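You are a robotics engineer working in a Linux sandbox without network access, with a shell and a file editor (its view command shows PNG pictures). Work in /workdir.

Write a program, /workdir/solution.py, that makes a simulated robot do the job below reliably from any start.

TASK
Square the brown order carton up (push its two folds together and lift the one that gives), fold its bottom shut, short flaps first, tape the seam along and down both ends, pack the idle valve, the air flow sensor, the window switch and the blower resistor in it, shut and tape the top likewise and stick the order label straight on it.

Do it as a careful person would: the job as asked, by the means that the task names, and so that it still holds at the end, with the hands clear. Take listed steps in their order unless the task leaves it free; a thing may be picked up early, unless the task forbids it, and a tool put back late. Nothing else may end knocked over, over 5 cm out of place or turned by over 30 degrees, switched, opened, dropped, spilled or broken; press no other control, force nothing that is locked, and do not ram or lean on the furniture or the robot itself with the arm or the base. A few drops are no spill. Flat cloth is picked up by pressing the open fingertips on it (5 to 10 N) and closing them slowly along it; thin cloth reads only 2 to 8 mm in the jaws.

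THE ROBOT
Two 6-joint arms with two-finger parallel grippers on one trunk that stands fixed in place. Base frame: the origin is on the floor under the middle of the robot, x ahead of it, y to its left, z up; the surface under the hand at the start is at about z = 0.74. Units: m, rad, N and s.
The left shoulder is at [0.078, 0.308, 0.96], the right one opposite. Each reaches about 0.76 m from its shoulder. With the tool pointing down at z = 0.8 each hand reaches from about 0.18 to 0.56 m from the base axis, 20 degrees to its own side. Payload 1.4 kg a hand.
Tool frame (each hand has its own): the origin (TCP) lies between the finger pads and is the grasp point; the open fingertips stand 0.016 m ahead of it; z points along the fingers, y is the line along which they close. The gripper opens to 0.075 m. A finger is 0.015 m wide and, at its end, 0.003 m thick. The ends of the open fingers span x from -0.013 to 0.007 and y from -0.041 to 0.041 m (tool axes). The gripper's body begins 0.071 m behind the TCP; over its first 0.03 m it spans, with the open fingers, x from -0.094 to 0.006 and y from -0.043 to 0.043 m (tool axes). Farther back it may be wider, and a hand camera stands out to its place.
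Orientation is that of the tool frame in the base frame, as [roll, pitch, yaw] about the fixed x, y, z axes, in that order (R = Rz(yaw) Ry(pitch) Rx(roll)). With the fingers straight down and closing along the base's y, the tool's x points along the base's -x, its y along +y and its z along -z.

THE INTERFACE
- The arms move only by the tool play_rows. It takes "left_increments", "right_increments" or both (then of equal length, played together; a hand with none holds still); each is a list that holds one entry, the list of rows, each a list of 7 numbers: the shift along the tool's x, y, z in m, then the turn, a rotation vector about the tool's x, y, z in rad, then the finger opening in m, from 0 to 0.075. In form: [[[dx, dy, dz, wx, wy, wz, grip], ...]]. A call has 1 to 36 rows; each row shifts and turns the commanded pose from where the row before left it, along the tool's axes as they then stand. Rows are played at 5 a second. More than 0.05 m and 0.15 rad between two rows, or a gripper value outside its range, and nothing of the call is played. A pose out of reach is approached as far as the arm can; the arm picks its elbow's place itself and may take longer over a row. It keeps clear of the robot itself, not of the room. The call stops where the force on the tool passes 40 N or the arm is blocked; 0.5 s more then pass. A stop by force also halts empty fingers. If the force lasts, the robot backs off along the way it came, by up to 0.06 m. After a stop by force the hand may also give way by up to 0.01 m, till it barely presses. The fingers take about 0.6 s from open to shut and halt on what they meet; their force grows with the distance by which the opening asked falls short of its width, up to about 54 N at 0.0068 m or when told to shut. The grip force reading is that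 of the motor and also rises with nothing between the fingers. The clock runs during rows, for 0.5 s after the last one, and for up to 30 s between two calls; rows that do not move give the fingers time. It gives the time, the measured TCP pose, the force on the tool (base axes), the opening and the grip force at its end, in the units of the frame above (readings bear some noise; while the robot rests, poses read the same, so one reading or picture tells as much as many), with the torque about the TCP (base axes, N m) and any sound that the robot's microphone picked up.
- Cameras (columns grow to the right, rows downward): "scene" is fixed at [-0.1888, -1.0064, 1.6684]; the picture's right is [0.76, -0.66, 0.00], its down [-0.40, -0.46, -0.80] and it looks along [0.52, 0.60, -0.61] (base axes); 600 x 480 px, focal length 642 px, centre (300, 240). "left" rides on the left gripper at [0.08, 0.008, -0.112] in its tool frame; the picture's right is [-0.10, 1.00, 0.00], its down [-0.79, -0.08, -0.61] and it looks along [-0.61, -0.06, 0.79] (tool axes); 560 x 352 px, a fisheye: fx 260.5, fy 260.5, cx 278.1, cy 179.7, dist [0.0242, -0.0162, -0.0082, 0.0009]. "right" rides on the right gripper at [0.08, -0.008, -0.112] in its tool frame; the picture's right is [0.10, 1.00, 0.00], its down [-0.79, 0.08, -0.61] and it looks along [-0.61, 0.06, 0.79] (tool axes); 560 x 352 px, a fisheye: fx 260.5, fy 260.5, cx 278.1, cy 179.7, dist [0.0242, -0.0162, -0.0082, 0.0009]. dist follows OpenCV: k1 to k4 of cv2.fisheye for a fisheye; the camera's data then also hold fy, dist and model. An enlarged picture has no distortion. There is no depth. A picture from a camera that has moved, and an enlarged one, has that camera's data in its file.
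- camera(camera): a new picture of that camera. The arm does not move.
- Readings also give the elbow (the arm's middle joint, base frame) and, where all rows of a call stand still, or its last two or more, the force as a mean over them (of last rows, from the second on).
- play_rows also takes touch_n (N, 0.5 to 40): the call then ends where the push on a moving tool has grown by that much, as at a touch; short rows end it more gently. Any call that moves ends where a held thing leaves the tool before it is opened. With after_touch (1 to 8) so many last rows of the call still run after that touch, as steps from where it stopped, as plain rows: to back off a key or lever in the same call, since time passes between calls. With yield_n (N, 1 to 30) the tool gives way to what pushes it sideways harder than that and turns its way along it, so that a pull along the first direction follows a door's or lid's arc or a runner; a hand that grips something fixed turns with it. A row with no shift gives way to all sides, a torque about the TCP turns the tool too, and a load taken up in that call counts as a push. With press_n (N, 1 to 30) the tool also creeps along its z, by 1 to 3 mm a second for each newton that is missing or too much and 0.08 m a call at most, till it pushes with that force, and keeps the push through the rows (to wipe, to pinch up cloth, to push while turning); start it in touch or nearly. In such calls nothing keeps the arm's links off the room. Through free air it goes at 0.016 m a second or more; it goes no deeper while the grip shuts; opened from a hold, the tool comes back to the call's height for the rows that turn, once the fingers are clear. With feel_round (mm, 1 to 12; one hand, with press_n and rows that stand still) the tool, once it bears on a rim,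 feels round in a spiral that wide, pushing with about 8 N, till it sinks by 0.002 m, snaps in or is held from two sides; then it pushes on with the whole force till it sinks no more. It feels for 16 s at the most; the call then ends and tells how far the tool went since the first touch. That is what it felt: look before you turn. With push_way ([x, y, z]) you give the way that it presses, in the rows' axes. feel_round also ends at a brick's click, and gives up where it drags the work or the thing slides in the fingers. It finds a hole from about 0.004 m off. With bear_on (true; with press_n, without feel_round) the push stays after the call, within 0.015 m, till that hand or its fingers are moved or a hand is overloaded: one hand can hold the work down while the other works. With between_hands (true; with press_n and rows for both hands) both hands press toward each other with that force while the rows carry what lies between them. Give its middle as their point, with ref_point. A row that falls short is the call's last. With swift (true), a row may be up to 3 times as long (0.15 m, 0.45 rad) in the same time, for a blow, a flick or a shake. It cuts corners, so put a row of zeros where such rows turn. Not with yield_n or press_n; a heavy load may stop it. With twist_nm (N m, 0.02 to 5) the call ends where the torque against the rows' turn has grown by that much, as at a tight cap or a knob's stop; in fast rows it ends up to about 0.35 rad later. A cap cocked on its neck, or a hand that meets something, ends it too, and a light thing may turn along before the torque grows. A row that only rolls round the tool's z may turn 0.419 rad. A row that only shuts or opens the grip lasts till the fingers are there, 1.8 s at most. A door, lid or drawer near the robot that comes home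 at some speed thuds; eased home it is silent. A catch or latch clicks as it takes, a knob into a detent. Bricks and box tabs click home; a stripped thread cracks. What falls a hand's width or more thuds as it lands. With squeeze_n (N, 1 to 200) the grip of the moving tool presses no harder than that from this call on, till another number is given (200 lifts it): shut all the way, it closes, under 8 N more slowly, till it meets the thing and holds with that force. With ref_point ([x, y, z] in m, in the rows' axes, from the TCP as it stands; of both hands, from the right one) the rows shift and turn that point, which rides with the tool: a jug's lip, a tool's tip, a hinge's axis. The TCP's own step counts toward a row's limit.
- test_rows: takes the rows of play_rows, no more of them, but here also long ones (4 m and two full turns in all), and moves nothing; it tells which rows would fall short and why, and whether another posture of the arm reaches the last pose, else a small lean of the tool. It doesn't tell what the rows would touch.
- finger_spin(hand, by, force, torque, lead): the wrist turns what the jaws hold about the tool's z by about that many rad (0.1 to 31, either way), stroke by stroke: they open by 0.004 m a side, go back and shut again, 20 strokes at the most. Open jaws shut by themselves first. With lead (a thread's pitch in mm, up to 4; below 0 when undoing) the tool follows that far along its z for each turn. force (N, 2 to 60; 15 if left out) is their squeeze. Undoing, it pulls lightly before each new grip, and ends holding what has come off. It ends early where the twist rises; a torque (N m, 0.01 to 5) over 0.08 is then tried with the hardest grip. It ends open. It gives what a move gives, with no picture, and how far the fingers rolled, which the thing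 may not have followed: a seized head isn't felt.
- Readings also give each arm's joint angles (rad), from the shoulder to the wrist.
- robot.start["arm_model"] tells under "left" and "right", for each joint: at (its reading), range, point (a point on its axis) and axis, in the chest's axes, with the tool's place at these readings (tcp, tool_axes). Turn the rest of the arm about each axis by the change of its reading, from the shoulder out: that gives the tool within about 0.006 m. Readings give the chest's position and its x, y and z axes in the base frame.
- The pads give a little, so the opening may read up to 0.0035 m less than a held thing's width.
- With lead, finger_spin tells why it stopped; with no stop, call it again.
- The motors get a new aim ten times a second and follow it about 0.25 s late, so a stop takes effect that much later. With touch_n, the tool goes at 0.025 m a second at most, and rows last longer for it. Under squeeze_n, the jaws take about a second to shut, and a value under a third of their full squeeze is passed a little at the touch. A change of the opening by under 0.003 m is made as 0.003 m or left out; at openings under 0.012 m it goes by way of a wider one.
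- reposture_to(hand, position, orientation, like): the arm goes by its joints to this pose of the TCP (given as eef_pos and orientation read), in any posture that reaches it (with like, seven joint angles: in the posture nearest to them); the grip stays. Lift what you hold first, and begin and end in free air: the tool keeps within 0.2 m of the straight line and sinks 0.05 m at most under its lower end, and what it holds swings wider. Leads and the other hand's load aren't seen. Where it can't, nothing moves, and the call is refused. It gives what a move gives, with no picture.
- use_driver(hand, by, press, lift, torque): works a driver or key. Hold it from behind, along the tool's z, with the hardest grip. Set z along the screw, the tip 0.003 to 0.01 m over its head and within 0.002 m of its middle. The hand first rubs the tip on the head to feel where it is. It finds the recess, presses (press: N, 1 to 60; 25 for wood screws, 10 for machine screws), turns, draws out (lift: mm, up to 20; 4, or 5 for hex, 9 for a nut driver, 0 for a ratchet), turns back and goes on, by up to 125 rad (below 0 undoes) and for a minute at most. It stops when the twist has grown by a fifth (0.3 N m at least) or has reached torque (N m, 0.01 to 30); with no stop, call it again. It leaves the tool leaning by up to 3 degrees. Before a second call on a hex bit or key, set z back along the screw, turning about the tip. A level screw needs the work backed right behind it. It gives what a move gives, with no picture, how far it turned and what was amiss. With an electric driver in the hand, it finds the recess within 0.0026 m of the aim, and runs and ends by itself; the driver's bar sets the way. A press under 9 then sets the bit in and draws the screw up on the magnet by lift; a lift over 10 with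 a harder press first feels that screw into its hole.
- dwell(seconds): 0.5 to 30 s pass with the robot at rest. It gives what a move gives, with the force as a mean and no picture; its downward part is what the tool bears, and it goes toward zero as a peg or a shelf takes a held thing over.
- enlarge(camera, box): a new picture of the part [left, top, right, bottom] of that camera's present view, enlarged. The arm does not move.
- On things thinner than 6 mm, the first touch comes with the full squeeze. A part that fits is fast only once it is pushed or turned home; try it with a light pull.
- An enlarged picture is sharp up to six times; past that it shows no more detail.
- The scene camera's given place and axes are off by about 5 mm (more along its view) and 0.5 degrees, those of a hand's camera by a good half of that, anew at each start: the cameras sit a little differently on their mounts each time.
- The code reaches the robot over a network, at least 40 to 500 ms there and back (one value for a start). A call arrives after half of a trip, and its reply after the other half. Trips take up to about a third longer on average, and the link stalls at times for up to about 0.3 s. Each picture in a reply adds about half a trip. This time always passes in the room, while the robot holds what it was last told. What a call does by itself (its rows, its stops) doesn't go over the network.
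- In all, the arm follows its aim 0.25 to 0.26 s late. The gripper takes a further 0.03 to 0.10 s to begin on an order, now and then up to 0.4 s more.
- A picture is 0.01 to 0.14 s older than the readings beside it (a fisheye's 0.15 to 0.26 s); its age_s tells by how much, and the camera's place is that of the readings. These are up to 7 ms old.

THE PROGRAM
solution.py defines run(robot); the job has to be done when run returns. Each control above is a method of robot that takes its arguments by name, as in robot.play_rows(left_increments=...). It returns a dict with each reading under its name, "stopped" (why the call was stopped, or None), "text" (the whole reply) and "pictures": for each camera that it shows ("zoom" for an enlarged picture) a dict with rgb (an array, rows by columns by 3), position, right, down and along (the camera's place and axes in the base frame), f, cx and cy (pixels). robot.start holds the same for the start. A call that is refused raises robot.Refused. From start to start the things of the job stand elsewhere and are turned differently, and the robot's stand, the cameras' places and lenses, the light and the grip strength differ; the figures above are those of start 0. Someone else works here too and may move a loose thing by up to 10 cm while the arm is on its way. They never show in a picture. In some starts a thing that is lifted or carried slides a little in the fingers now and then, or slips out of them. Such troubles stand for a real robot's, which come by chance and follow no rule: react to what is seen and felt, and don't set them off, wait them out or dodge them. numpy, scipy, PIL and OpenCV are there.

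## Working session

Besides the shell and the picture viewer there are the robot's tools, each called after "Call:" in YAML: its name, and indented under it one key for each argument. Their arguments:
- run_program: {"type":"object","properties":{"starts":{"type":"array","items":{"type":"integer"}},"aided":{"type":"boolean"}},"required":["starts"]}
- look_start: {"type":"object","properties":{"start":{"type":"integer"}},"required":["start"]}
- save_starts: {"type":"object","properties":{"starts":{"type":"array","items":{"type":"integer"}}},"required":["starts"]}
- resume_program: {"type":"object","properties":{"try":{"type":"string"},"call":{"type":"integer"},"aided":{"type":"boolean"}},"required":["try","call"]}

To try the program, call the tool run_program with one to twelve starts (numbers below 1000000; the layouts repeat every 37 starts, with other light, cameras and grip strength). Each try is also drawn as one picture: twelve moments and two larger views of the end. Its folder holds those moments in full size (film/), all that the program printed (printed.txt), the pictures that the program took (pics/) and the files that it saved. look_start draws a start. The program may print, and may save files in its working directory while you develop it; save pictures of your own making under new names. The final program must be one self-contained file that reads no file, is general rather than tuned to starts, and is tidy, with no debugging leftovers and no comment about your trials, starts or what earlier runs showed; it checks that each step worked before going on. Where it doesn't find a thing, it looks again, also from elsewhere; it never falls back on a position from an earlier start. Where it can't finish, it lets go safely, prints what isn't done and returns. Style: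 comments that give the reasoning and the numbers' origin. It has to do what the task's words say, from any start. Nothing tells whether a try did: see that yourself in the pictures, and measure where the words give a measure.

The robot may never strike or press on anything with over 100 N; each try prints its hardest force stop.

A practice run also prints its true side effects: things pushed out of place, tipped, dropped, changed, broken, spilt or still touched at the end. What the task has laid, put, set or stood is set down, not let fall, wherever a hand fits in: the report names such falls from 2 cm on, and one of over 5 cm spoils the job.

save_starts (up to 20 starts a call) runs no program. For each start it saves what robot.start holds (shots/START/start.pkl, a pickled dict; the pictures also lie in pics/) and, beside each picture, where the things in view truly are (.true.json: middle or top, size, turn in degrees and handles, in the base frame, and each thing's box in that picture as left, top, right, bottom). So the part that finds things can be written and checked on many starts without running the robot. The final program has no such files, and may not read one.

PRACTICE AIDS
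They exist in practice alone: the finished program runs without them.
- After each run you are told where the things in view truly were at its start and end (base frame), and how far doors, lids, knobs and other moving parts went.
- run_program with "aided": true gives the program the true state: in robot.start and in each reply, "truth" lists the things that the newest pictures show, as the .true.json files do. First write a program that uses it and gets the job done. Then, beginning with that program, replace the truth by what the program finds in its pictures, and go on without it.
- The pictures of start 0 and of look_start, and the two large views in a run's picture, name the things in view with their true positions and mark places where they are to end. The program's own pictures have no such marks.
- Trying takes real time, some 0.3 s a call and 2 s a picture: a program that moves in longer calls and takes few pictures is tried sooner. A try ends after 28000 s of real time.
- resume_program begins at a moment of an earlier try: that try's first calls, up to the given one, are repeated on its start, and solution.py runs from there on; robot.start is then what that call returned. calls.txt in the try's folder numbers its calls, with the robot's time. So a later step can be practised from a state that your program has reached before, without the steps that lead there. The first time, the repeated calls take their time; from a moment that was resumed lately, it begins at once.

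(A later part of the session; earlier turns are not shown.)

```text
 1840 s: done pressing the label down

start 186: the program ran to its end; ended at 1613 s after 713 calls; force stops 0; side effects: none; picture: runs/116_start186/film.png
truly, at the start (base frame, m): brown order carton middle [0.459, -0.215, 0.734], turned -92.0 degrees; idle valve middle [0.513, 0.012, 0.75], turned -91.0 degrees; brown order carton inside top [0.414, -0.214, 0.821], turned -92.0 degrees; air flow sensor middle [0.324, -0.033, 0.745], turned 9.0 degrees; window switch middle [0.33, 0.112, 0.748], turned 68.0 degrees; blower resistor middle [0.428, 0.127, 0.747], turned 120.0 degrees; order label middle [0.618, 0.024, 0.807], turned -92.0 degrees; brown order carton front bottom flap middle [0.365, -0.212, 0.734], turned to 0.0 degrees (shut 90.0, open 0.0); brown order carton left bottom flap middle [0.37, -0.177, 0.741], turned to 0.0 degrees (shut 90.0, open 0.0); brown order carton back bottom flap middle [0.359, -0.382, 0.744], turned to 0.0 degrees (shut 90.0, open 0.0); brown order carton left wall middle [0.46, -0.18, 0.741], turned to 2.0 degrees (shut 90.0, open 0.0); brown order carton right bottom flap middle [0.361, -0.417, 0.737], turned to -0.0 degrees (shut 90.0, open 0.0); brown order carton back wall middle [0.453, -0.385, 0.744], turned to 178.0 degrees (shut 90.0, open 0.0); brown order carton right wall middle [0.451, -0.42, 0.737], turned to 2.0 degrees (shut 90.0, open 0.0); brown order carton left top flap middle [0.55, -0.184, 0.741], turned to 0.0 degrees (shut 90.0, open 0.0); brown order carton front top flap middle [0.553, -0.219, 0.734], turned to 0.0 degrees (shut 90.0, open 0.0)
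truly, at the end (base frame, m): brown order carton middle [0.524, -0.097, 0.785], turned -41.0 degrees; order label middle [0.499, -0.129, 0.837], turned -131.0 degrees; brown order carton back top flap middle [0.44, -0.197, 0.835], turned to 90.2 degrees (shut 90.0, open 0.0); brown order carton back wall middle [0.411, -0.23, 0.785], turned to 90.8 degrees (shut 90.0, open 0.0)
truly, parts that move: brown order carton front bottom flap turns from 90 (shut) to 0 (open) degrees: 0 at the start, -4.3 to 90.3 on the way, 90 at the end; brown order carton left bottom flap turns from 90 (shut) to 0 (open) degrees: 0 at the start, 0 to 119.1 on the way, 89.7 at the end; brown order carton back bottom flap turns from 90 (shut) to 0 (open) degrees: 0 at the start, -7.2 to 90.3 on the way, 90 at the end; brown order carton left wall turns from 90 (shut) to 0 (open) degrees: 2 at the start, 2 to 135 on the way, 89.2 at the end; brown order carton right bottom flap turns from 90 (shut) to 0 (open) degrees: -0 at the start, -1.3 to 155.3 on the way, 89.7 at the end; brown order carton back wall turns from 90 (shut) to 0 (open) degrees: 178 at the start, 45 to 178 on the way, 90.8 at the end; brown order carton right wall turns from 90 (shut) to 0 (open) degrees: 2 at the start, 2 to 135 on the way, 89.2 at the end; brown order carton left top flap turns from 90 (shut) to 0 (open) degrees: 0 at the start, -0.1 to 109.9 on the way, 90 at the end
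   47 s: done finding the things
  104 s: done making room
  228 s: done squaring the carton up
  277 s: done standing it up
  455 s: done folding the bottom
  608 s: done taping the bottom
  727 s: done turning it over
 1074 s: done packing the parts
 1268 s: done folding the top
 1428 s: done taping the top
 1470 s: done putting the tape gun back
 1537 s: done laying the label on
 1602 s: done pressing the label down

start 187: the program ran to its end; ended at 483 s after 203 calls; force stops 0; side effects: none; picture: runs/116_start187/film.png
truly, at the start (base frame, m): brown order carton middle [0.357, -0.234, 0.738], turned -85.0 degrees; idle valve middle [0.457, -0.018, 0.754], turned 14.0 degrees; brown order carton inside top [0.313, -0.238, 0.824], turned -85.0 degrees; air flow sensor middle [0.325, 0.133, 0.749], turned 167.0 degrees; window switch middle [0.36, 0.055, 0.751], turned -8.0 degrees; blower resistor middle [0.426, 0.206, 0.751], turned 163.0 degrees; order label middle [0.56, 0.063, 0.811], turned -86.0 degrees; brown order carton left bottom flap middle [0.265, -0.207, 0.745], turned to 0.0 degrees (shut 90.0, open 0.0); brown order carton left wall middle [0.354, -0.199, 0.745], turned to 2.0 degrees (shut 90.0, open 0.0); brown order carton front bottom flap middle [0.264, -0.242, 0.738], turned to 0.0 degrees (shut 90.0, open 0.0); brown order carton left top flap middle [0.444, -0.192, 0.745], turned to 0.0 degrees (shut 90.0, open 0.0); brown order carton front top flap middle [0.451, -0.226, 0.738], turned to 0.0 degrees (shut 90.0, open 0.0); brown order carton back bottom flap middle [0.278, -0.412, 0.747], turned to 0.0 degrees (shut 90.0, open 0.0); brown order carton back wall middle [0.372, -0.404, 0.747], turned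 to 178.0 degrees (shut 90.0, open 0.0); brown order carton back top flap middle [0.465, -0.396, 0.747], turned to 0.0 degrees (shut 90.0, open 0.0); red tape gun middle [0.353, -0.604, 0.765], turned 15.0 degrees
truly, at the end (base frame, m): brown order carton middle [0.359, -0.232, 0.738], turned -84.0 degrees; idle valve middle [0.457, -0.018, 0.754], turned 14.0 degrees; brown order carton inside top [0.314, -0.236, 0.824], turned -84.0 degrees; air flow sensor middle [0.325, 0.133, 0.749], turned 167.0 degrees; window switch middle [0.36, 0.055, 0.751], turned -8.0 degrees; blower resistor middle [0.426, 0.206, 0.751], turned 163.0 degrees; order label middle [0.56, 0.063, 0.811], turned -86.0 degrees; brown order carton back bottom flap middle [0.264, -0.229, 0.911], turned to 0.0 degrees (shut 90.0, open 0.0); brown order carton right bottom flap middle [0.28, -0.356, 0.824], turned to 0.0 degrees (shut 90.0, open 0.0); brown order carton back wall middle [0.357, -0.22, 0.911], turned to 86.0 degrees (shut 90.0, open 0.0); brown order carton right wall middle [0.37, -0.347, 0.825], turned to 94.0 degrees (shut 90.0, open 0.0); brown order carton back top flap middle [0.451, -0.211, 0.911], turned to 0.0 degrees (shut 90.0, open 0.0); brown order carton right top flap middle [0.459, -0.338, 0.824], turned to 0.0 degrees (shut 90.0, open 0.0); brown order carton front bottom flap middle [0.265, -0.241, 0.738], turned to 0.0 degrees (shut 90.0, open 0.0)
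truly, parts that move: brown order carton left bottom flap turns from 90 (shut) to 0 (open) degrees: 0 at the start, 0 to 0 on the way, -0 at the end; brown order carton left wall turns from 90 (shut) to 0 (open) degrees: 2 at the start, 2 to 135 on the way, 94 at the end; brown order carton front bottom flap turns from 90 (shut) to 0 (open) degrees: 0 at the start, 0 to 0 on the way, 0 at the end; brown order carton left top flap turns from 90 (shut) to 0 (open) degrees: 0 at the start, 0 to 0 on the way, -0 at the end; brown order carton front top flap turns from 90 (shut) to 0 (open) degrees: 0 at the start, 0 to 0 on the way, 0 at the end; brown order carton back bottom flap turns from 90 (shut) to 0 (open) degrees: 0 at the start, 0 to 0 on the way, 0 at the end; brown order carton back wall turns from 90 (shut) to 0 (open) degrees: 178 at the start, 45 to 178 on the way, 86 at the end; brown order carton back top flap turns from 90 (shut) to 0 (open) degrees: 0 at the start, 0 to 0 on the way, 0 at the end
   47 s: done finding the things
  109 s: done making room
  186 s: done squaring the carton up
  206 s: stopped in row 28 (left hand): the arm was blocked (arm near the robot's body); the commanded pose is now the measured one
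  237 s: stopped in row 28 (left hand): the arm was blocked (arm near the robot's body); the commanded pose is now the measured one
  268 s: stopped in row 28 (left hand): the arm was blocked (arm near the robot's body); the commanded pose is now the measured one
  299 s: stopped in row 28 (left hand): the arm was blocked (arm near the robot's body); the commanded pose is now the measured one
  330 s: stopped in row 29 (left hand): the arm was blocked (arm near the robot's body); the commanded pose is now the measured one
  362 s: stopped in row 28 (left hand): the arm was blocked (arm near the robot's body); the commanded pose is now the measured one
  394 s: stopped in row 28 (left hand): the arm was blocked (arm near the robot's body); the commanded pose is now the measured one
  425 s: stopped in row 28 (left hand): the arm was blocked (arm near the robot's body); the commanded pose is now the measured one
  455 s: stopped in row 28 (left hand): the arm was blocked (arm near the robot's body); the commanded pose is now the measured one
Stopped: the carton cannot be brought within reach. Not done: standing it up, folding the bottom, taping the bottom, turning it over, packing the parts, folding the top, taping the top, putting the tape gun back, laying the label on, pressing the label down.

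start 188: the program ran to its end; ended at 1798 s after 669 calls; force stops 0; side effects: none; picture: runs/116_start188/film.png
truly, at the start (base frame, m): brown order carton middle [0.402, -0.369, 0.749], turned -110.0 degrees; idle valve middle [0.398, 0.056, 0.765], turned 34.0 degrees; brown order carton inside top [0.36, -0.354, 0.836], turned -110.0 degrees; air flow sensor middle [0.337, -0.088, 0.76], turned 26.0 degrees; window switch middle [0.632, -0.018, 0.763], turned -141.0 degrees; blower resistor middle [0.469, -0.097, 0.762], turned 140.0 degrees; order label middle [0.642, -0.147, 0.822], turned -105.0 degrees; brown order carton back bottom flap middle [0.256, -0.496, 0.759], turned to 0.0 degrees (shut 90.0, open 0.0); brown order carton back wall middle [0.344, -0.529, 0.759], turned to 178.0 degrees (shut 90.0, open 0.0); brown order carton front bottom flap middle [0.314, -0.337, 0.749], turned to 0.0 degrees (shut 90.0, open 0.0); brown order carton left bottom flap middle [0.33, -0.305, 0.756], turned to 0.0 degrees (shut 90.0, open 0.0); brown order carton left wall middle [0.414, -0.336, 0.756], turned to 2.0 degrees (shut 90.0, open 0.0); brown order carton back top flap middle [0.432, -0.561, 0.759], turned to 0.0 degrees (shut 90.0, open 0.0); brown order carton front top flap middle [0.49, -0.401, 0.749], turned to 0.0 degrees (shut 90.0, open 0.0); brown order carton left top flap middle [0.499, -0.367, 0.756], turned to 0.0 degrees (shut 90.0, open 0.0); red tape gun middle [0.336, -0.776, 0.776], turned -5.0 degrees
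truly, at the end (base frame, m): brown order carton middle [0.491, -0.208, 0.8], turned -56.0 degrees; order label middle [0.457, -0.231, 0.852], turned -146.0 degrees; brown order carton back top flap middle [0.384, -0.283, 0.85], turned to 90.1 degrees (shut 90.0, open 0.0); brown order carton back wall middle [0.348, -0.307, 0.8], turned to 90.6 degrees (shut 90.0, open 0.0); brown order carton right top flap middle [0.463, -0.323, 0.844], turned to 92.6 degrees (shut 90.0, open 0.0); brown order carton left top flap middle [0.375, -0.192, 0.846], turned to 90.0 degrees (shut 90.0, open 0.0); brown order carton front top flap middle [0.455, -0.233, 0.85], turned to 90.2 degrees (shut 90.0, open 0.0); brown order carton right wall middle [0.487, -0.359, 0.8], turned to 89.4 degrees (shut 90.0, open 0.0)
truly, parts that move: brown order carton back bottom flap turns from 90 (shut) to 0 (open) degrees: 0 at the start, -2.3 to 90.3 on the way, 90 at the end; brown order carton back wall turns from 90 (shut) to 0 (open) degrees: 178 at the start, 45 to 178 on the way, 90.6 at the end; brown order carton front bottom flap turns from 90 (shut) to 0 (open) degrees: 0 at the start, -3.6 to 90.3 on the way, 90 at the end; brown order carton left bottom flap turns from 90 (shut) to 0 (open) degrees: 0 at the start, 0 to 116.7 on the way, 89.7 at the end; brown order carton left wall turns from 90 (shut) to 0 (open) degrees: 2 at the start, 2 to 135 on the way, 89.4 at the end; brown order carton back top flap turns from 90 (shut) to 0 (open) degrees: 0 at the start, -3.7 to 90.4 on the way, 90.1 at the end; brown order carton front top flap turns from 90 (shut) to 0 (open) degrees: 0 at the start, -0.2 to 90.3 on the way, 90.2 at the end; brown order carton left top flap turns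 from 90 (shut) to 0 (open) degrees: 0 at the start, 0 to 118.4 on the way, 90 at the end
   57 s: done finding the things
   57 s: done making room
  164 s: done squaring the carton up
  220 s: done standing it up
  447 s: done folding the bottom
  632 s: done taping the bottom
  795 s: done turning it over
 1174 s: done packing the parts
 1415 s: done folding the top
 1603 s: done taping the top
 1618 s: done putting the tape gun back
 1697 s: done laying the label on
 1783 s: done pressing the label down
```

```bash
cd /workdir; ls runs | tail -14; wc -l dev/m_*.py; cat dev/m_erect.py
```

```text
115_start175
115_start176
116_start177
116_start178
116_start179
116_start180
116_start181
116_start182
116_start183
116_start184
116_start185
116_start186
116_start187
116_start188
   208 dev/m_arm.py
    72 dev/m_body.py
   181 dev/m_carry.py
    63 dev/m_carton.py
   202 dev/m_erect.py
   119 dev/m_eyes.py
   233 dev/m_find.py
   177 dev/m_fold.py
    45 dev/m_job.py
   188 dev/m_kin.py
   162 dev/m_label.py
   191 dev/m_pack.py
   235 dev/m_plan.py
   141 dev/m_shove.py
   350 dev/m_tape.py
    45 dev/m_things.py
   139 dev/m_view.py
  2751 total

# ------------------------------------------------------------------ squaring the carton up

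# The hinges of the lower and of the raised fold, in the flat carton's frame. It gapes by 2 degrees, which gives a push
# only 3.5 mm of leverage, and each millimetre that a fingertip bears beside a hinge takes half a millimetre of that away.
FOLDS = np.array([[-LONG / 2, 0, 0.003], [LONG / 2 + SHORT, 0, 0.0105]])
FLAT = np.array([(LONG + SHORT) / 2, WALL / 2 + FLAP, 0.012])      # half its length, half its width, and its height
FLAT_TOP = pose((SHORT / 2, 0, FLAT[2]))


def prodding(flat, fold, higher=0.0):
    """Tool poses with one finger on the table and a corner of the other on a fold, and how unlike the best one each is."""
    inward = -np.sign(fold[0])
    tilt, aside, twist, turned = grid(range(20, 51, 5), range(-55, 56, 5), range(-40, 41, 10), (1, -1)).T
    pointing = inward * np.tan(np.radians(tilt))[:, None] * X + np.tan(np.radians(aside))[:, None] * Y - Z
    R = frame_zy(pointing, turned[:, None] * arm_plane(np.radians(twist))[0])
    corners = RIDGE_START @ np.swapaxes(R, 1, 2)
    corners = np.take_along_axis(corners, np.argsort(-inward * corners[..., :1], 1), 1)
    behind = np.concatenate([corners[:, 1:] - corners[:, :1], RIDGE_WAY @ np.swapaxes(R, 1, 2)], 1)
    sharp = np.degrees(np.arctan2(-inward * behind[..., 0], np.abs(behind[..., 2]))).min(1)
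    parting = inward * turned[:, None] * R[:, :, 1]
    opening = (fold[2] + higher + np.minimum(behind[:, :3, 2].min(1), 0)) / np.maximum(parting[:, 2], 0.01)
    liking = (np.maximum(12 - sharp, 0) / 12) ** 2 + (aside / 100) ** 2 + (twist / 80) ** 2 + (np.minimum(opening, 0) / 0.002) ** 2
    good = (liking < 1.5) & (parting[:, 2] > 0.25)
    tips = corners[:, 0] + parting * opening[:, None] / 2
    return (flat @ pose(fold + higher * Z - tips, R))[good], liking[good]


def fold_arc(flat, angle, radius=SHORT):
    """How the fold that gives has moved when the carton has opened by that angle."""
    return pose(flat[:3, :3] @ (rot(Y, -angle) @ (radius * X) - SHORT * X))


def opened(flat, angle):
    """The carton that lay flat in that frame, opened by that angle."""
    middle = rot(Y, -angle) @ (SHORT / 2 * X) + (0, -WALL / 2, CARD / 2)
    return Carton(flat @ pose(middle, rot(X, 90)), WALL + FLAP, angle - 90)


class Erecting(Shoving):

    gape = 0                                  # degrees by which the carton is open

    def plan_opening(self, flat, higher=0.0):
        """The hand that lifts, its pose on the raised fold, the other's pose on the lower fold, and the cost."""
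        along = flat[:3, 0]
        lifter, boxes = RIGHT if along[1] < 0.3 else LEFT, self.boxes("carton")
        options, liking = prodding(flat, FOLDS[0])
        stop, first = self.easiest(other(lifter), options, [pose(-0.008 * along), pose(0.03 * Z - 0.01 * along)], boxes, liking,
                                   touching=4, opening=0, alone=True)
        options, liking = prodding(flat, FOLDS[1], higher)
        lift, second = self.easiest(lifter, options, [fold_arc(flat, angle) for angle in (90, 45, 136)] + [pose(0.01 * along)], boxes, liking,
                                    touching=4, opening=0.015, alone=True)
        # It cannot rise under the arms' beam. Leaning over, its wall hangs 44 degrees above the table beyond the lower fold.
        wall = at(flat @ pose(FOLDS[0], rot(Y, -136)), grid(np.linspace(0.04, SHORT, 6), np.linspace(-1, 1, 7) * FLAT[1], [0]))
        rising = Box(flat @ FLAT_TOP @ pose(0.06 * Z), -FLAT, FLAT).points()
        room = min(TRUNK[0].distance(rising).min() - 0.015, *(box.distance(wall).min() for box in boxes))
        return lifter, lift, stop, max(first, second) + over(0.015 - room, 0.01)

    def look_for_flat(self):
        points, views = at(self.flat @ FLAT_TOP, Box.SIGNS * FLAT * 1.2), []
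        for side in SIDES:
            self.park(side)
        for again in range(3):
            views += [self.look_at(side, points, 0.42, again) for side in SIDES]
            with suppress(Failed):
                return self.find_flat(views)
        raise Failed("the flat carton is not in sight")

    def clear_flat(self):
        """Drag the flat carton to where both hands get at its folds."""
        card = Box(pose(), -FLAT, FLAT * (1, 1, 0))
        hands = Box(pose(), (-FLAT[0] - 0.04, -0.03, 0), (FLAT[0] + 0.04, 0.02, 0))
        for attempt in range(8):
            top = self.flat @ FLAT_TOP
            yaw = heading(top[:3, 0])
            places = all_standing(np.arange(0.36, 0.55, 0.025), np.arange(-0.45, 0, 0.025), np.clip(yaw, (-100, -115), (-80, -70)), top[2, 3])
            places = places[self.room_round(places, card, 0.07) > 0.012]
            costs = over(0.05 - self.room_round(places, hands, 1), 0.04) + 10 * remoteness(places, top)
            goal = self.better_place(top, places[np.argsort(costs)[:50:2]], lambda place: self.plan_opening(place @ inv(FLAT_TOP))[3], 1.3 + 0.2 * attempt)
            if goal is None:
                return
            # 40 degrees at a time keep the two hands side by side.
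            frames = np.array([between(top, goal, t) for t in np.linspace(0, 0.7 / max(apart(top, goal)[1], 0.7), 5)])
            spots = np.array([(-0.04, 0.1, -0.002), (-0.04, -0.1, -0.002)]) @ frames[2, :3, :3]
            self.drag(dict(zip(SIDES, at_each(frames, spots).swapaxes(0, 1))), 6, self.boxes("carton"))
            self.flat = frames[-1] @ inv(FLAT_TOP)
            self.solids["carton"] = flat_boxes(self.flat)
            self.look_for_flat()
            print('  flat now', (self.flat @ FLAT_TOP)[:2, 3].round(3), round(heading(self.flat[:3, 0])))

    def look_for_sprung(self):
        """A carton that has got away from the fingertips stays part open. Gives by how many degrees."""
        def model(x, y, yaw, angle):
            return opened(self.flat @ standing(x, y, yaw, 0), angle).boxes()

        found, views = np.array([-0.02, 0, 0, 35]), []
        self.solids["carton"] = model(*found) + model(0, 0, 0, 90)
        for again in range(3):
            views += [self.look_at(side, np.vstack(corners_of(self.solids["carton"])), 0.42, again) for side in SIDES]
            for spread in ((0.04, 0.02, 8, 25), (0.008, 0.008, 2, 5)):
                found, match = fit(patches_of(views, "card", at(self.flat, 0.05 * (X + Z)), 0.3), lambda *place: corners_of(model(*place)), found, spread)
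            print('  sprung', found, match, truth_line())
            if again and match > 0.9:
                self.flat, self.solids["carton"] = self.flat @ standing(*found[:3], 0), model(*found)
                return found[3]
        raise Failed("the carton does not lie as it should")

    def square_up(self):
        """The hands' height is known to a millimetre or two, so a fold that does not give is tried lower and higher."""
        for higher in (0, -0.0015, 0.0015, -0.0007, 0.0007, -0.003, 0.003, 0):
            if not self.gape:
                self.clear_flat()
            try:
                if self.gape < 80:
                    self.open_carton(higher)
                self.expect(opened(self.flat, 90))
                return self.find_carton(shear=6)
            except Failed as trouble:
                self.report(trouble); print('MISSED', trouble)
                self.let_go()
            self.carton = None
            if self.gape:
                self.gape = self.look_for_sprung()
            else:
                self.look_for_flat()
        raise Failed("the carton does not open")

    def open_carton(self, higher):
        """One fingertip stands behind the lower fold. The other pushes the raised fold towards it and lifts it."""
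        along = self.flat[:3, 0]
        flat = pose(-0.005 * along) @ self.flat            # where it will lie once it is pushed up to the first fingertip
        lifter, lift, stop, cost = self.plan_opening(flat, higher)
        stopper = other(lifter)
        note(self, lifter, [lift], [cost]); note(self, stopper, [stop], [cost])

        def push(angle, force):
            """Gives how much farther apart the fingertips stay than the folds would be."""
            inward = flat[:3, :3] @ rot(Y, -0.45 * angle) @ -X
            self.line({lifter: fold_arc(flat, angle) @ lift, stopper: stop}, pace=0.004 if angle < 20 else 0.01, rest=3 * (angle < 10),
                      push={lifter: force * inward, stopper: 0.65 * force * along - 0.2 * force * Z})
            trace(self, stopper, angle, 1); trace(self, lifter, angle)
            return (self.arm[lifter].lag - self.arm[stopper].lag) @ along

        def give_up():
            """The fingertips ease off before they part, or they would flick the carton away."""
            self.line({lifter: pose(0.004 * Z) @ lift, stopper: stop}, pace=0.008, push={lifter: -3 * along, stopper: -Z})
            self.line({lifter: [pose(0.012 * along + z * Z) @ lift for z in (0.004, 0.04)], stopper: [stop, pose(0.04 * Z) @ stop]},
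                      pace=0.008, push=dict.fromkeys(SIDES, 0 * Z))
            raise Missed("a fingertip has slipped off its fold")

        self.go_both({lifter: pose(0.014 * along + 0.03 * Z) @ lift, stopper: pose(0.03 * Z) @ stop})
        self.set_grip(lifter, 2 * (at(lift, RIDGE_START)[:, 2].min() - self.table) / abs(lift[2, 1]), 1)
        self.settle(*SIDES)
        # A touch tells where the table lies for each hand; the joints give unseen by 0.003 under it.
        self.line({stopper: stop, lifter: pose(0.014 * along) @ lift}, pace=0.006, rest=2, push=dict.fromkeys(SIDES, -3 * Z))
        trace(self, stopper, 'touch', 1); trace(self, lifter, 'touch')
        lift, stop = pose(min(self.arm[lifter].lag[2] + 0.003, 0) * Z) @ lift, pose(self.arm[stopper].lag[2] * Z) @ stop
        for z, force in ((0.008, 0), (0, 1)):
            self.line({stopper: pose(z * Z) @ stop, lifter: pose(0.014 * along + z * Z) @ lift}, pace=0.003, push=dict.fromkeys(SIDES, -force * Z))
        if self.gape:
            start = fold_arc(flat, self.gape - 1) @ lift
            self.line({lifter: pose(0.02 * along) @ start}, pace=0.012, push={lifter: 0 * Z})
            self.settle(lifter, within=0.001)
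            self.line({lifter: start}, pace=0.004)
            push(self.gape - 1, 4)
        else:
            self.line({lifter: lift}, pace=0.004)
            print('gap', self.arm[lifter].grip, self.arm[lifter].gap); trace(self, lifter, 'in', 1)
            # The fold gives from about 10 N on. The arms bend by some 6 mm; more, and a fingertip has slipped off.
            if push(0, 7) < -0.016:
                give_up()
            for angle, force in ((0, 11), (6, 13), (7, 20), (16, 15)):
                push(angle, force)
            # If the carton has risen flat instead, its folds are now 0.024 farther apart.
            if not -0.026 < push(40, 7) < 0.003:
                give_up()
            self.gape = 40
        self.flat = flat
        for angle in np.linspace(self.gape, 80, 4)[1:]:
            push(angle, 6)
        self.lean_over(lifter, lift, 136, 25)

    def lean_over(self, side, groove, until, seconds):
        """The corners spring back by some 45 degrees, so the carton is held leaning that far past square.
        The fingertip bears down on it, or it would slide away instead."""
        def on_top(angle):
            return pose(0.003 * Z - 0.01 * along) @ fold_arc(self.flat, angle) @ groove

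        along = self.flat[:3, 0]
        self.line({side: on_top(92)}, pace=0.004, push={side: -8 * Z - 2 * along})
        trace(self, side, 92)
        if self.arm[side].lag[2] < -0.0135:
            raise Missed("the carton has got away")
        self.line({other(side): pose(0.03 * Z - 0.015 * along) @ self.arm[other(side)].aim}, pace=0.01, push={other(side): 0 * Z})
        self.solids["carton"] = [Box(self.flat, (-0.13, -0.14, 0), (0.15, 0.14, 0.18))]
        self.make_room(side)
        trace(self, side, 'alone')
        self.line({side: [on_top(angle) for angle in np.linspace(100, until, 5)]}, pace=0.01, push={side: -3 * Z})
        self.wait(seconds)
        trace(self, side, until)
        self.line({side: [on_top(angle) for angle in np.linspace(until, 105, 4)] + [pose(0.035 * Z) @ on_top(95)]}, pace=0.012, push={side: 0 * Z})
```

```bash
cd /workdir; cat dev/m_shove.py; cat runs/116_start177/printed.txt; cat runs/116_start177/calls.txt | head -60
```

```text
# ------------------------------------------------------------------ shoving and dragging things over the table

GYRATION = 0.135                              # about how far from its middle the carton bears on the table
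FARTHEST = 0.5                                # ahead of this x the hands soon cannot get behind a thing


def all_standing(xs, ys, yaws, z):
    x, y, yaw = grid(xs, ys, yaws).T
    return pose(np.c_[x, y, 0 * x + z], frame_zx(Z, arm_plane(np.radians(yaw))[0]))


def at_each(frames, points):
    return points @ np.swapaxes(frames[:, :3, :3], 1, 2) + frames[:, None, :3, 3]


def hull(height, top=FLAP):
    """The carton as one box in its own frame."""
    return Box(pose(), (-LONG / 2 - CARD, -SHORT / 2 - CARD, -height), (LONG / 2 + CARD, SHORT / 2 + CARD, top))


def remoteness(frames, goal):
    """About how far the corners of cartons lie from the goal's. Half a turn changes nothing."""
    return length(frames[..., :2, 3] - goal[:2, 3]) + 0.15 * np.arccos(np.abs(frames[..., :3, 0] @ goal[:3, 0]).clip(0, 1))


class Shoving(Finding):

    def room_round(self, frames, thing, overhang=0.02, boxes=None):
        """How clear of the other things and of the table's edge a box would be in each frame."""
        points = at_each(frames, thing.points())
        return np.min([box.distance(points).min(1) for box in boxes or self.boxes("carton")]
                      + [within(self.outline, points).min(1) + overhang], 0)

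    def better_place(self, frame, places, cost_at, gain):
        """The nearby place that makes the next step easiest, if it gains that much over the present one."""
        now = cost_at(frame)
        costs = [cost_at(place) + 3 * remoteness(place, frame) for place in places if now > gain]
        print('  cost here %.1f best %.1f' % (now, min(costs, default=now)))
        return places[np.argmin(costs)] if min(costs, default=now) < now - gain else None

    def shove_carton(self, goal):
        carton = self.carton
        carton.frame = self.shove(carton.frame, hull(carton.height, 0).placed(carton.frame), GYRATION, goal, self.solids["carton"])
        self.find_carton()

    def plan_shove(self, side, edge, inward, depth, moves, boxes):
        """The pose in which the shut fingers reach that deep past a point of an upper edge, and its cost."""
        R = attitudes(side, edge, range(-30, 61, 10), range(-60, 61, 15), range(-100, 101, 25))
        R = R[(rise(R, -inward) > -35) & (rise(R, Z) > 15)]
        tips, ridges = (ends @ np.swapaxes(R, 1, 2) for ends in (RIDGE_START, RIDGE_WAY))
        lowest = tips[..., 2].min(1, keepdims=True)
        under = np.concatenate([tips, tips + ridges * ((lowest + depth - tips[..., 2]) / ridges[..., 2]).clip(0)[..., None]], 1)
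        foremost = under[np.arange(len(R)), (under @ inward).argmax(1)]
        options = pose(edge - np.c_[foremost[:, :2], lowest + depth], R)
        return self.easiest(side, options, [pose(-0.018 * inward), pose(0.03 * Z - 0.018 * inward), *moves], boxes, over(10 - rise(R, -inward), 45),
                            touching=4, opening=0, alone=True)

    def shove(self, frame, thing, gyration, goal, own):
        """One push with a fingertip on a side of a box, towards the goal and with a second push in mind. frame lies at the
        thing's balance; own are its boxes among the solids. Gives the frame that should result."""
        boxes, shape = self.boxes(*own), thing.placed(inv(frame))
        depth, stride, pushes = min(2 * thing.half[2], 0.03), gyration / 27, []
        for turn, aside in product(INWARD.values(), np.linspace(-0.7, 0.7, 5)):
            inward, along = rot(Z, turn).T[:2]
            spot = at(shape.frame, (aside * along - inward + Z) * shape.half)
            # With dry friction it slides along the push and turns by the push's leverage.
            step = pose(stride * inward, turn_by(stride * cross(spot, inward) * Z / gyration ** 2))
            where = at(frame, spot), frame[:3, :3] @ inward, depth
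            cost, side = min((self.plan_shove(side, *where, [], boxes)[1], side) for side in SIDES)
            if cost < 4 and min(box.distance(where[0] - 0.018 * where[1] - depth * Z) for box in boxes) > 0.008:
                pushes += [(cost, side, where, np.array([np.linalg.matrix_power(step, k) for k in range(0, count, 2)]))
                           for count in range(3, 20, 2)]
        if not pushes:
            return frame
        ease, steps = np.array([push[0] for push in pushes]) / 100, np.array([push[3][-1] for push in pushes])
        first = remoteness(frame @ steps, goal)
        second = (remoteness((frame @ steps)[:, None] @ steps, goal) + ease + 0.015).min(1)
        wanted = min(0.03, self.room_round(frame[None], shape, 0.05, boxes)[0])
        costs = 0.25 * first + np.minimum(first, second) + over(wanted - self.room_round(frame @ steps, shape, 0.05, boxes), 0.08)
        costs += over((frame @ steps)[:, 0, 3] - max(FARTHEST, frame[0, 3], goal[0, 3]), 0.2)
        plans = []
        for k in np.argsort(costs + ease)[:40]:
            _, side, where, way = pushes[k]
            if len(plans) < 8:
                moves = frame @ way @ inv(frame)
                T, cost = self.plan_shove(side, *where, moves[-1:], boxes)
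                if cost < 6:
                    plans.append((costs[k] + cost / 100 + over(cost - 4, 10), side, where[1], T, moves))
        if not plans:
            return frame
        _, side, inward, T, moves = min(plans, key=lambda plan: plan[0])
        note(self, side, [T], [0, 1000 + 1000 * remoteness(frame, goal), 1000 + 1000 * remoteness(moves[-1] @ frame, goal)])
        print('  shove from', frame[:2, 3].round(3), round(heading(frame[:3, 0])), 'to', (moves[-1] @ frame)[:2, 3].round(3), round(heading((moves[-1] @ frame)[:3, 0])), 'goal', goal[:2, 3].round(3), round(heading(goal[:3, 0])))
        off = pose(-0.018 * inward) @ T
        self.make_room(side)
        self.go(side, pose(0.03 * Z) @ off, 0)
        self.line({side: off}, pace=0.008, push={side: -Z * (thing.half[2] < 0.02)})       # by a low thing it slides on the table
        self.line({side: list(moves @ T)}, pace=0.008)
        self.line({side: [moves[-1] @ off, pose(0.03 * Z) @ moves[-1] @ off]}, pace=0.012, push={side: 0 * Z})
        return moves[-1] @ frame

    def plan_drag(self, side, track, boxes, others_way=()):
        R = attitudes(side, track.mean(0), range(0, 76, 5))
        steps = [poking(spot, R, Z) for spot in track]
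        # The thing may hang back by a step, and the arm must not be stretched straight then.
        liking = [1 + R[:, 2, 2] + slippery(R, Z) + over(-inverse(side, before)[1], 0.05) for before in steps[:1] + steps[:-1]]
        for k, T in enumerate(others_way):
            liking[k] += crowding(side, inverse(side, steps[k])[0], 0, swept(other(side), [T]))
        return self.choose(side, steps, [boxes] * len(track), liking, touching=4, opening=0, alone=True)

    def drag(self, tracks, press, boxes):
        """Fingertips bear on a thing's top and take it along their tracks. The table holds back with some 0.4 of the pressure."""
        ways = {}
        for side, track in tracks.items():
            ways[side], cost = self.plan_drag(side, track, boxes, ways.get(other(side), ()))
            note(self, side, ways[side], [cost, 1000 + 1000 * length(track[-1] - track[0])])
        for side in SIDES:
            self.park(side)
        for side, way in ways.items():
            self.go(side, pose(0.025 * Z) @ way[0], 0)
        self.settle(*ways, within=0.003)
        self.line({side: way[0] for side, way in ways.items()}, pace=0.008)
        self.stay(ways, 3, push=dict.fromkeys(ways, -press * Z))
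        self.line(ways, pace=0.006, rest=2, push={side: press * (0.4 * unit(track[-1] - track[0]) - Z) for side, track in tracks.items()})
        for side in ways: trace(self, side, 'there')
        self.line({side: pose(0.04 * Z) @ way[-1] for side, way in ways.items()}, pace=0.008, push=dict.fromkeys(ways, 0 * Z))

    def draw_in(self, frame, own, spot, press, costs_of):
        """Drag a thing by one spot to a place nearby where it is much easier to take, if there is one. Gives its frame."""
        boxes, shifts = self.boxes(*own), grid(*[np.linspace(-0.1, 0.1, 9)] * 2, [0])
        room = np.min([self.room_round(pose(share * shifts), box, 0, boxes) for box in own for share in (0.5, 1)], 0)
        staying = length(shifts).argmin()
        costs = costs_of(pose(shifts) @ frame) + over(min(0.02, room[staying]) - room, 0.003) + 10 * length(shifts)
        track = at(frame, spot) + np.linspace(0, shifts[costs.argmin()], 3)
        cost, side = min((self.plan_drag(side, track, boxes)[1], side) for side in SIDES)
        print('  draw in: %.1f to %.1f, reach %.1f' % (costs[staying], costs.min(), cost), shifts[costs.argmin()])
        if cost > 8 or costs.min() > 0.7 * costs[staying]:
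            return frame
        self.drag({side: track}, press, boxes)
        return pose(track[-1] - track[0]) @ frame
   53 s: done finding the things
   53 s: done making room
   67 s: the right arm cannot reach
   97 s: the right arm cannot reach
  124 s: the right arm cannot reach
  152 s: the right arm cannot reach
  179 s: the right arm cannot reach
  207 s: the right arm cannot reach
  234 s: the right arm cannot reach
  262 s: the right arm cannot reach
Stopped: the carton does not open. Not done: squaring the carton up, standing it up, folding the bottom, taping the bottom, turning it over, packing the parts, folding the top, taping the top, putting the tape gun back, laying the label on, pressing the label down.
1 7.9 s play_rows
2 9.1 s dwell
3 9.3 s camera
4 9.7 s camera
5 15.7 s play_rows
6 16.9 s dwell
7 17.1 s camera
8 17.5 s camera
9 21.1 s play_rows
10 22.4 s dwell
11 22.6 s camera
12 22.9 s camera
13 30.0 s play_rows
14 31.2 s dwell
15 31.4 s camera
16 31.7 s camera
17 39.8 s play_rows
18 41.1 s play_rows
19 42.3 s dwell
20 42.5 s camera
21 42.9 s camera
22 46.5 s play_rows
23 47.7 s dwell
24 47.9 s camera
25 48.3 s camera
26 52.0 s play_rows
27 53.2 s dwell
28 53.4 s camera
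29 53.7 s camera
30 67.2 s play_rows
31 68.7 s play_rows
32 70.6 s play_rows
33 72.2 s play_rows
34 74.1 s play_rows
35 78.6 s play_rows
36 83.9 s play_rows
37 86.1 s play_rows
38 87.3 s dwell
39 87.5 s camera
40 90.2 s play_rows
41 91.4 s dwell
42 91.6 s camera
43 97.0 s play_rows
44 98.5 s play_rows
45 100.4 s play_rows
46 101.9 s play_rows
47 104.0 s play_rows
48 108.5 s play_rows
49 111.0 s play_rows
50 113.2 s play_rows
51 114.4 s dwell
52 114.6 s camera
53 117.3 s play_rows
54 118.5 s dwell
55 118.7 s camera
56 124.3 s play_rows
57 125.8 s play_rows
58 127.8 s play_rows
59 129.3 s play_rows
60 131.4 s play_rows
```

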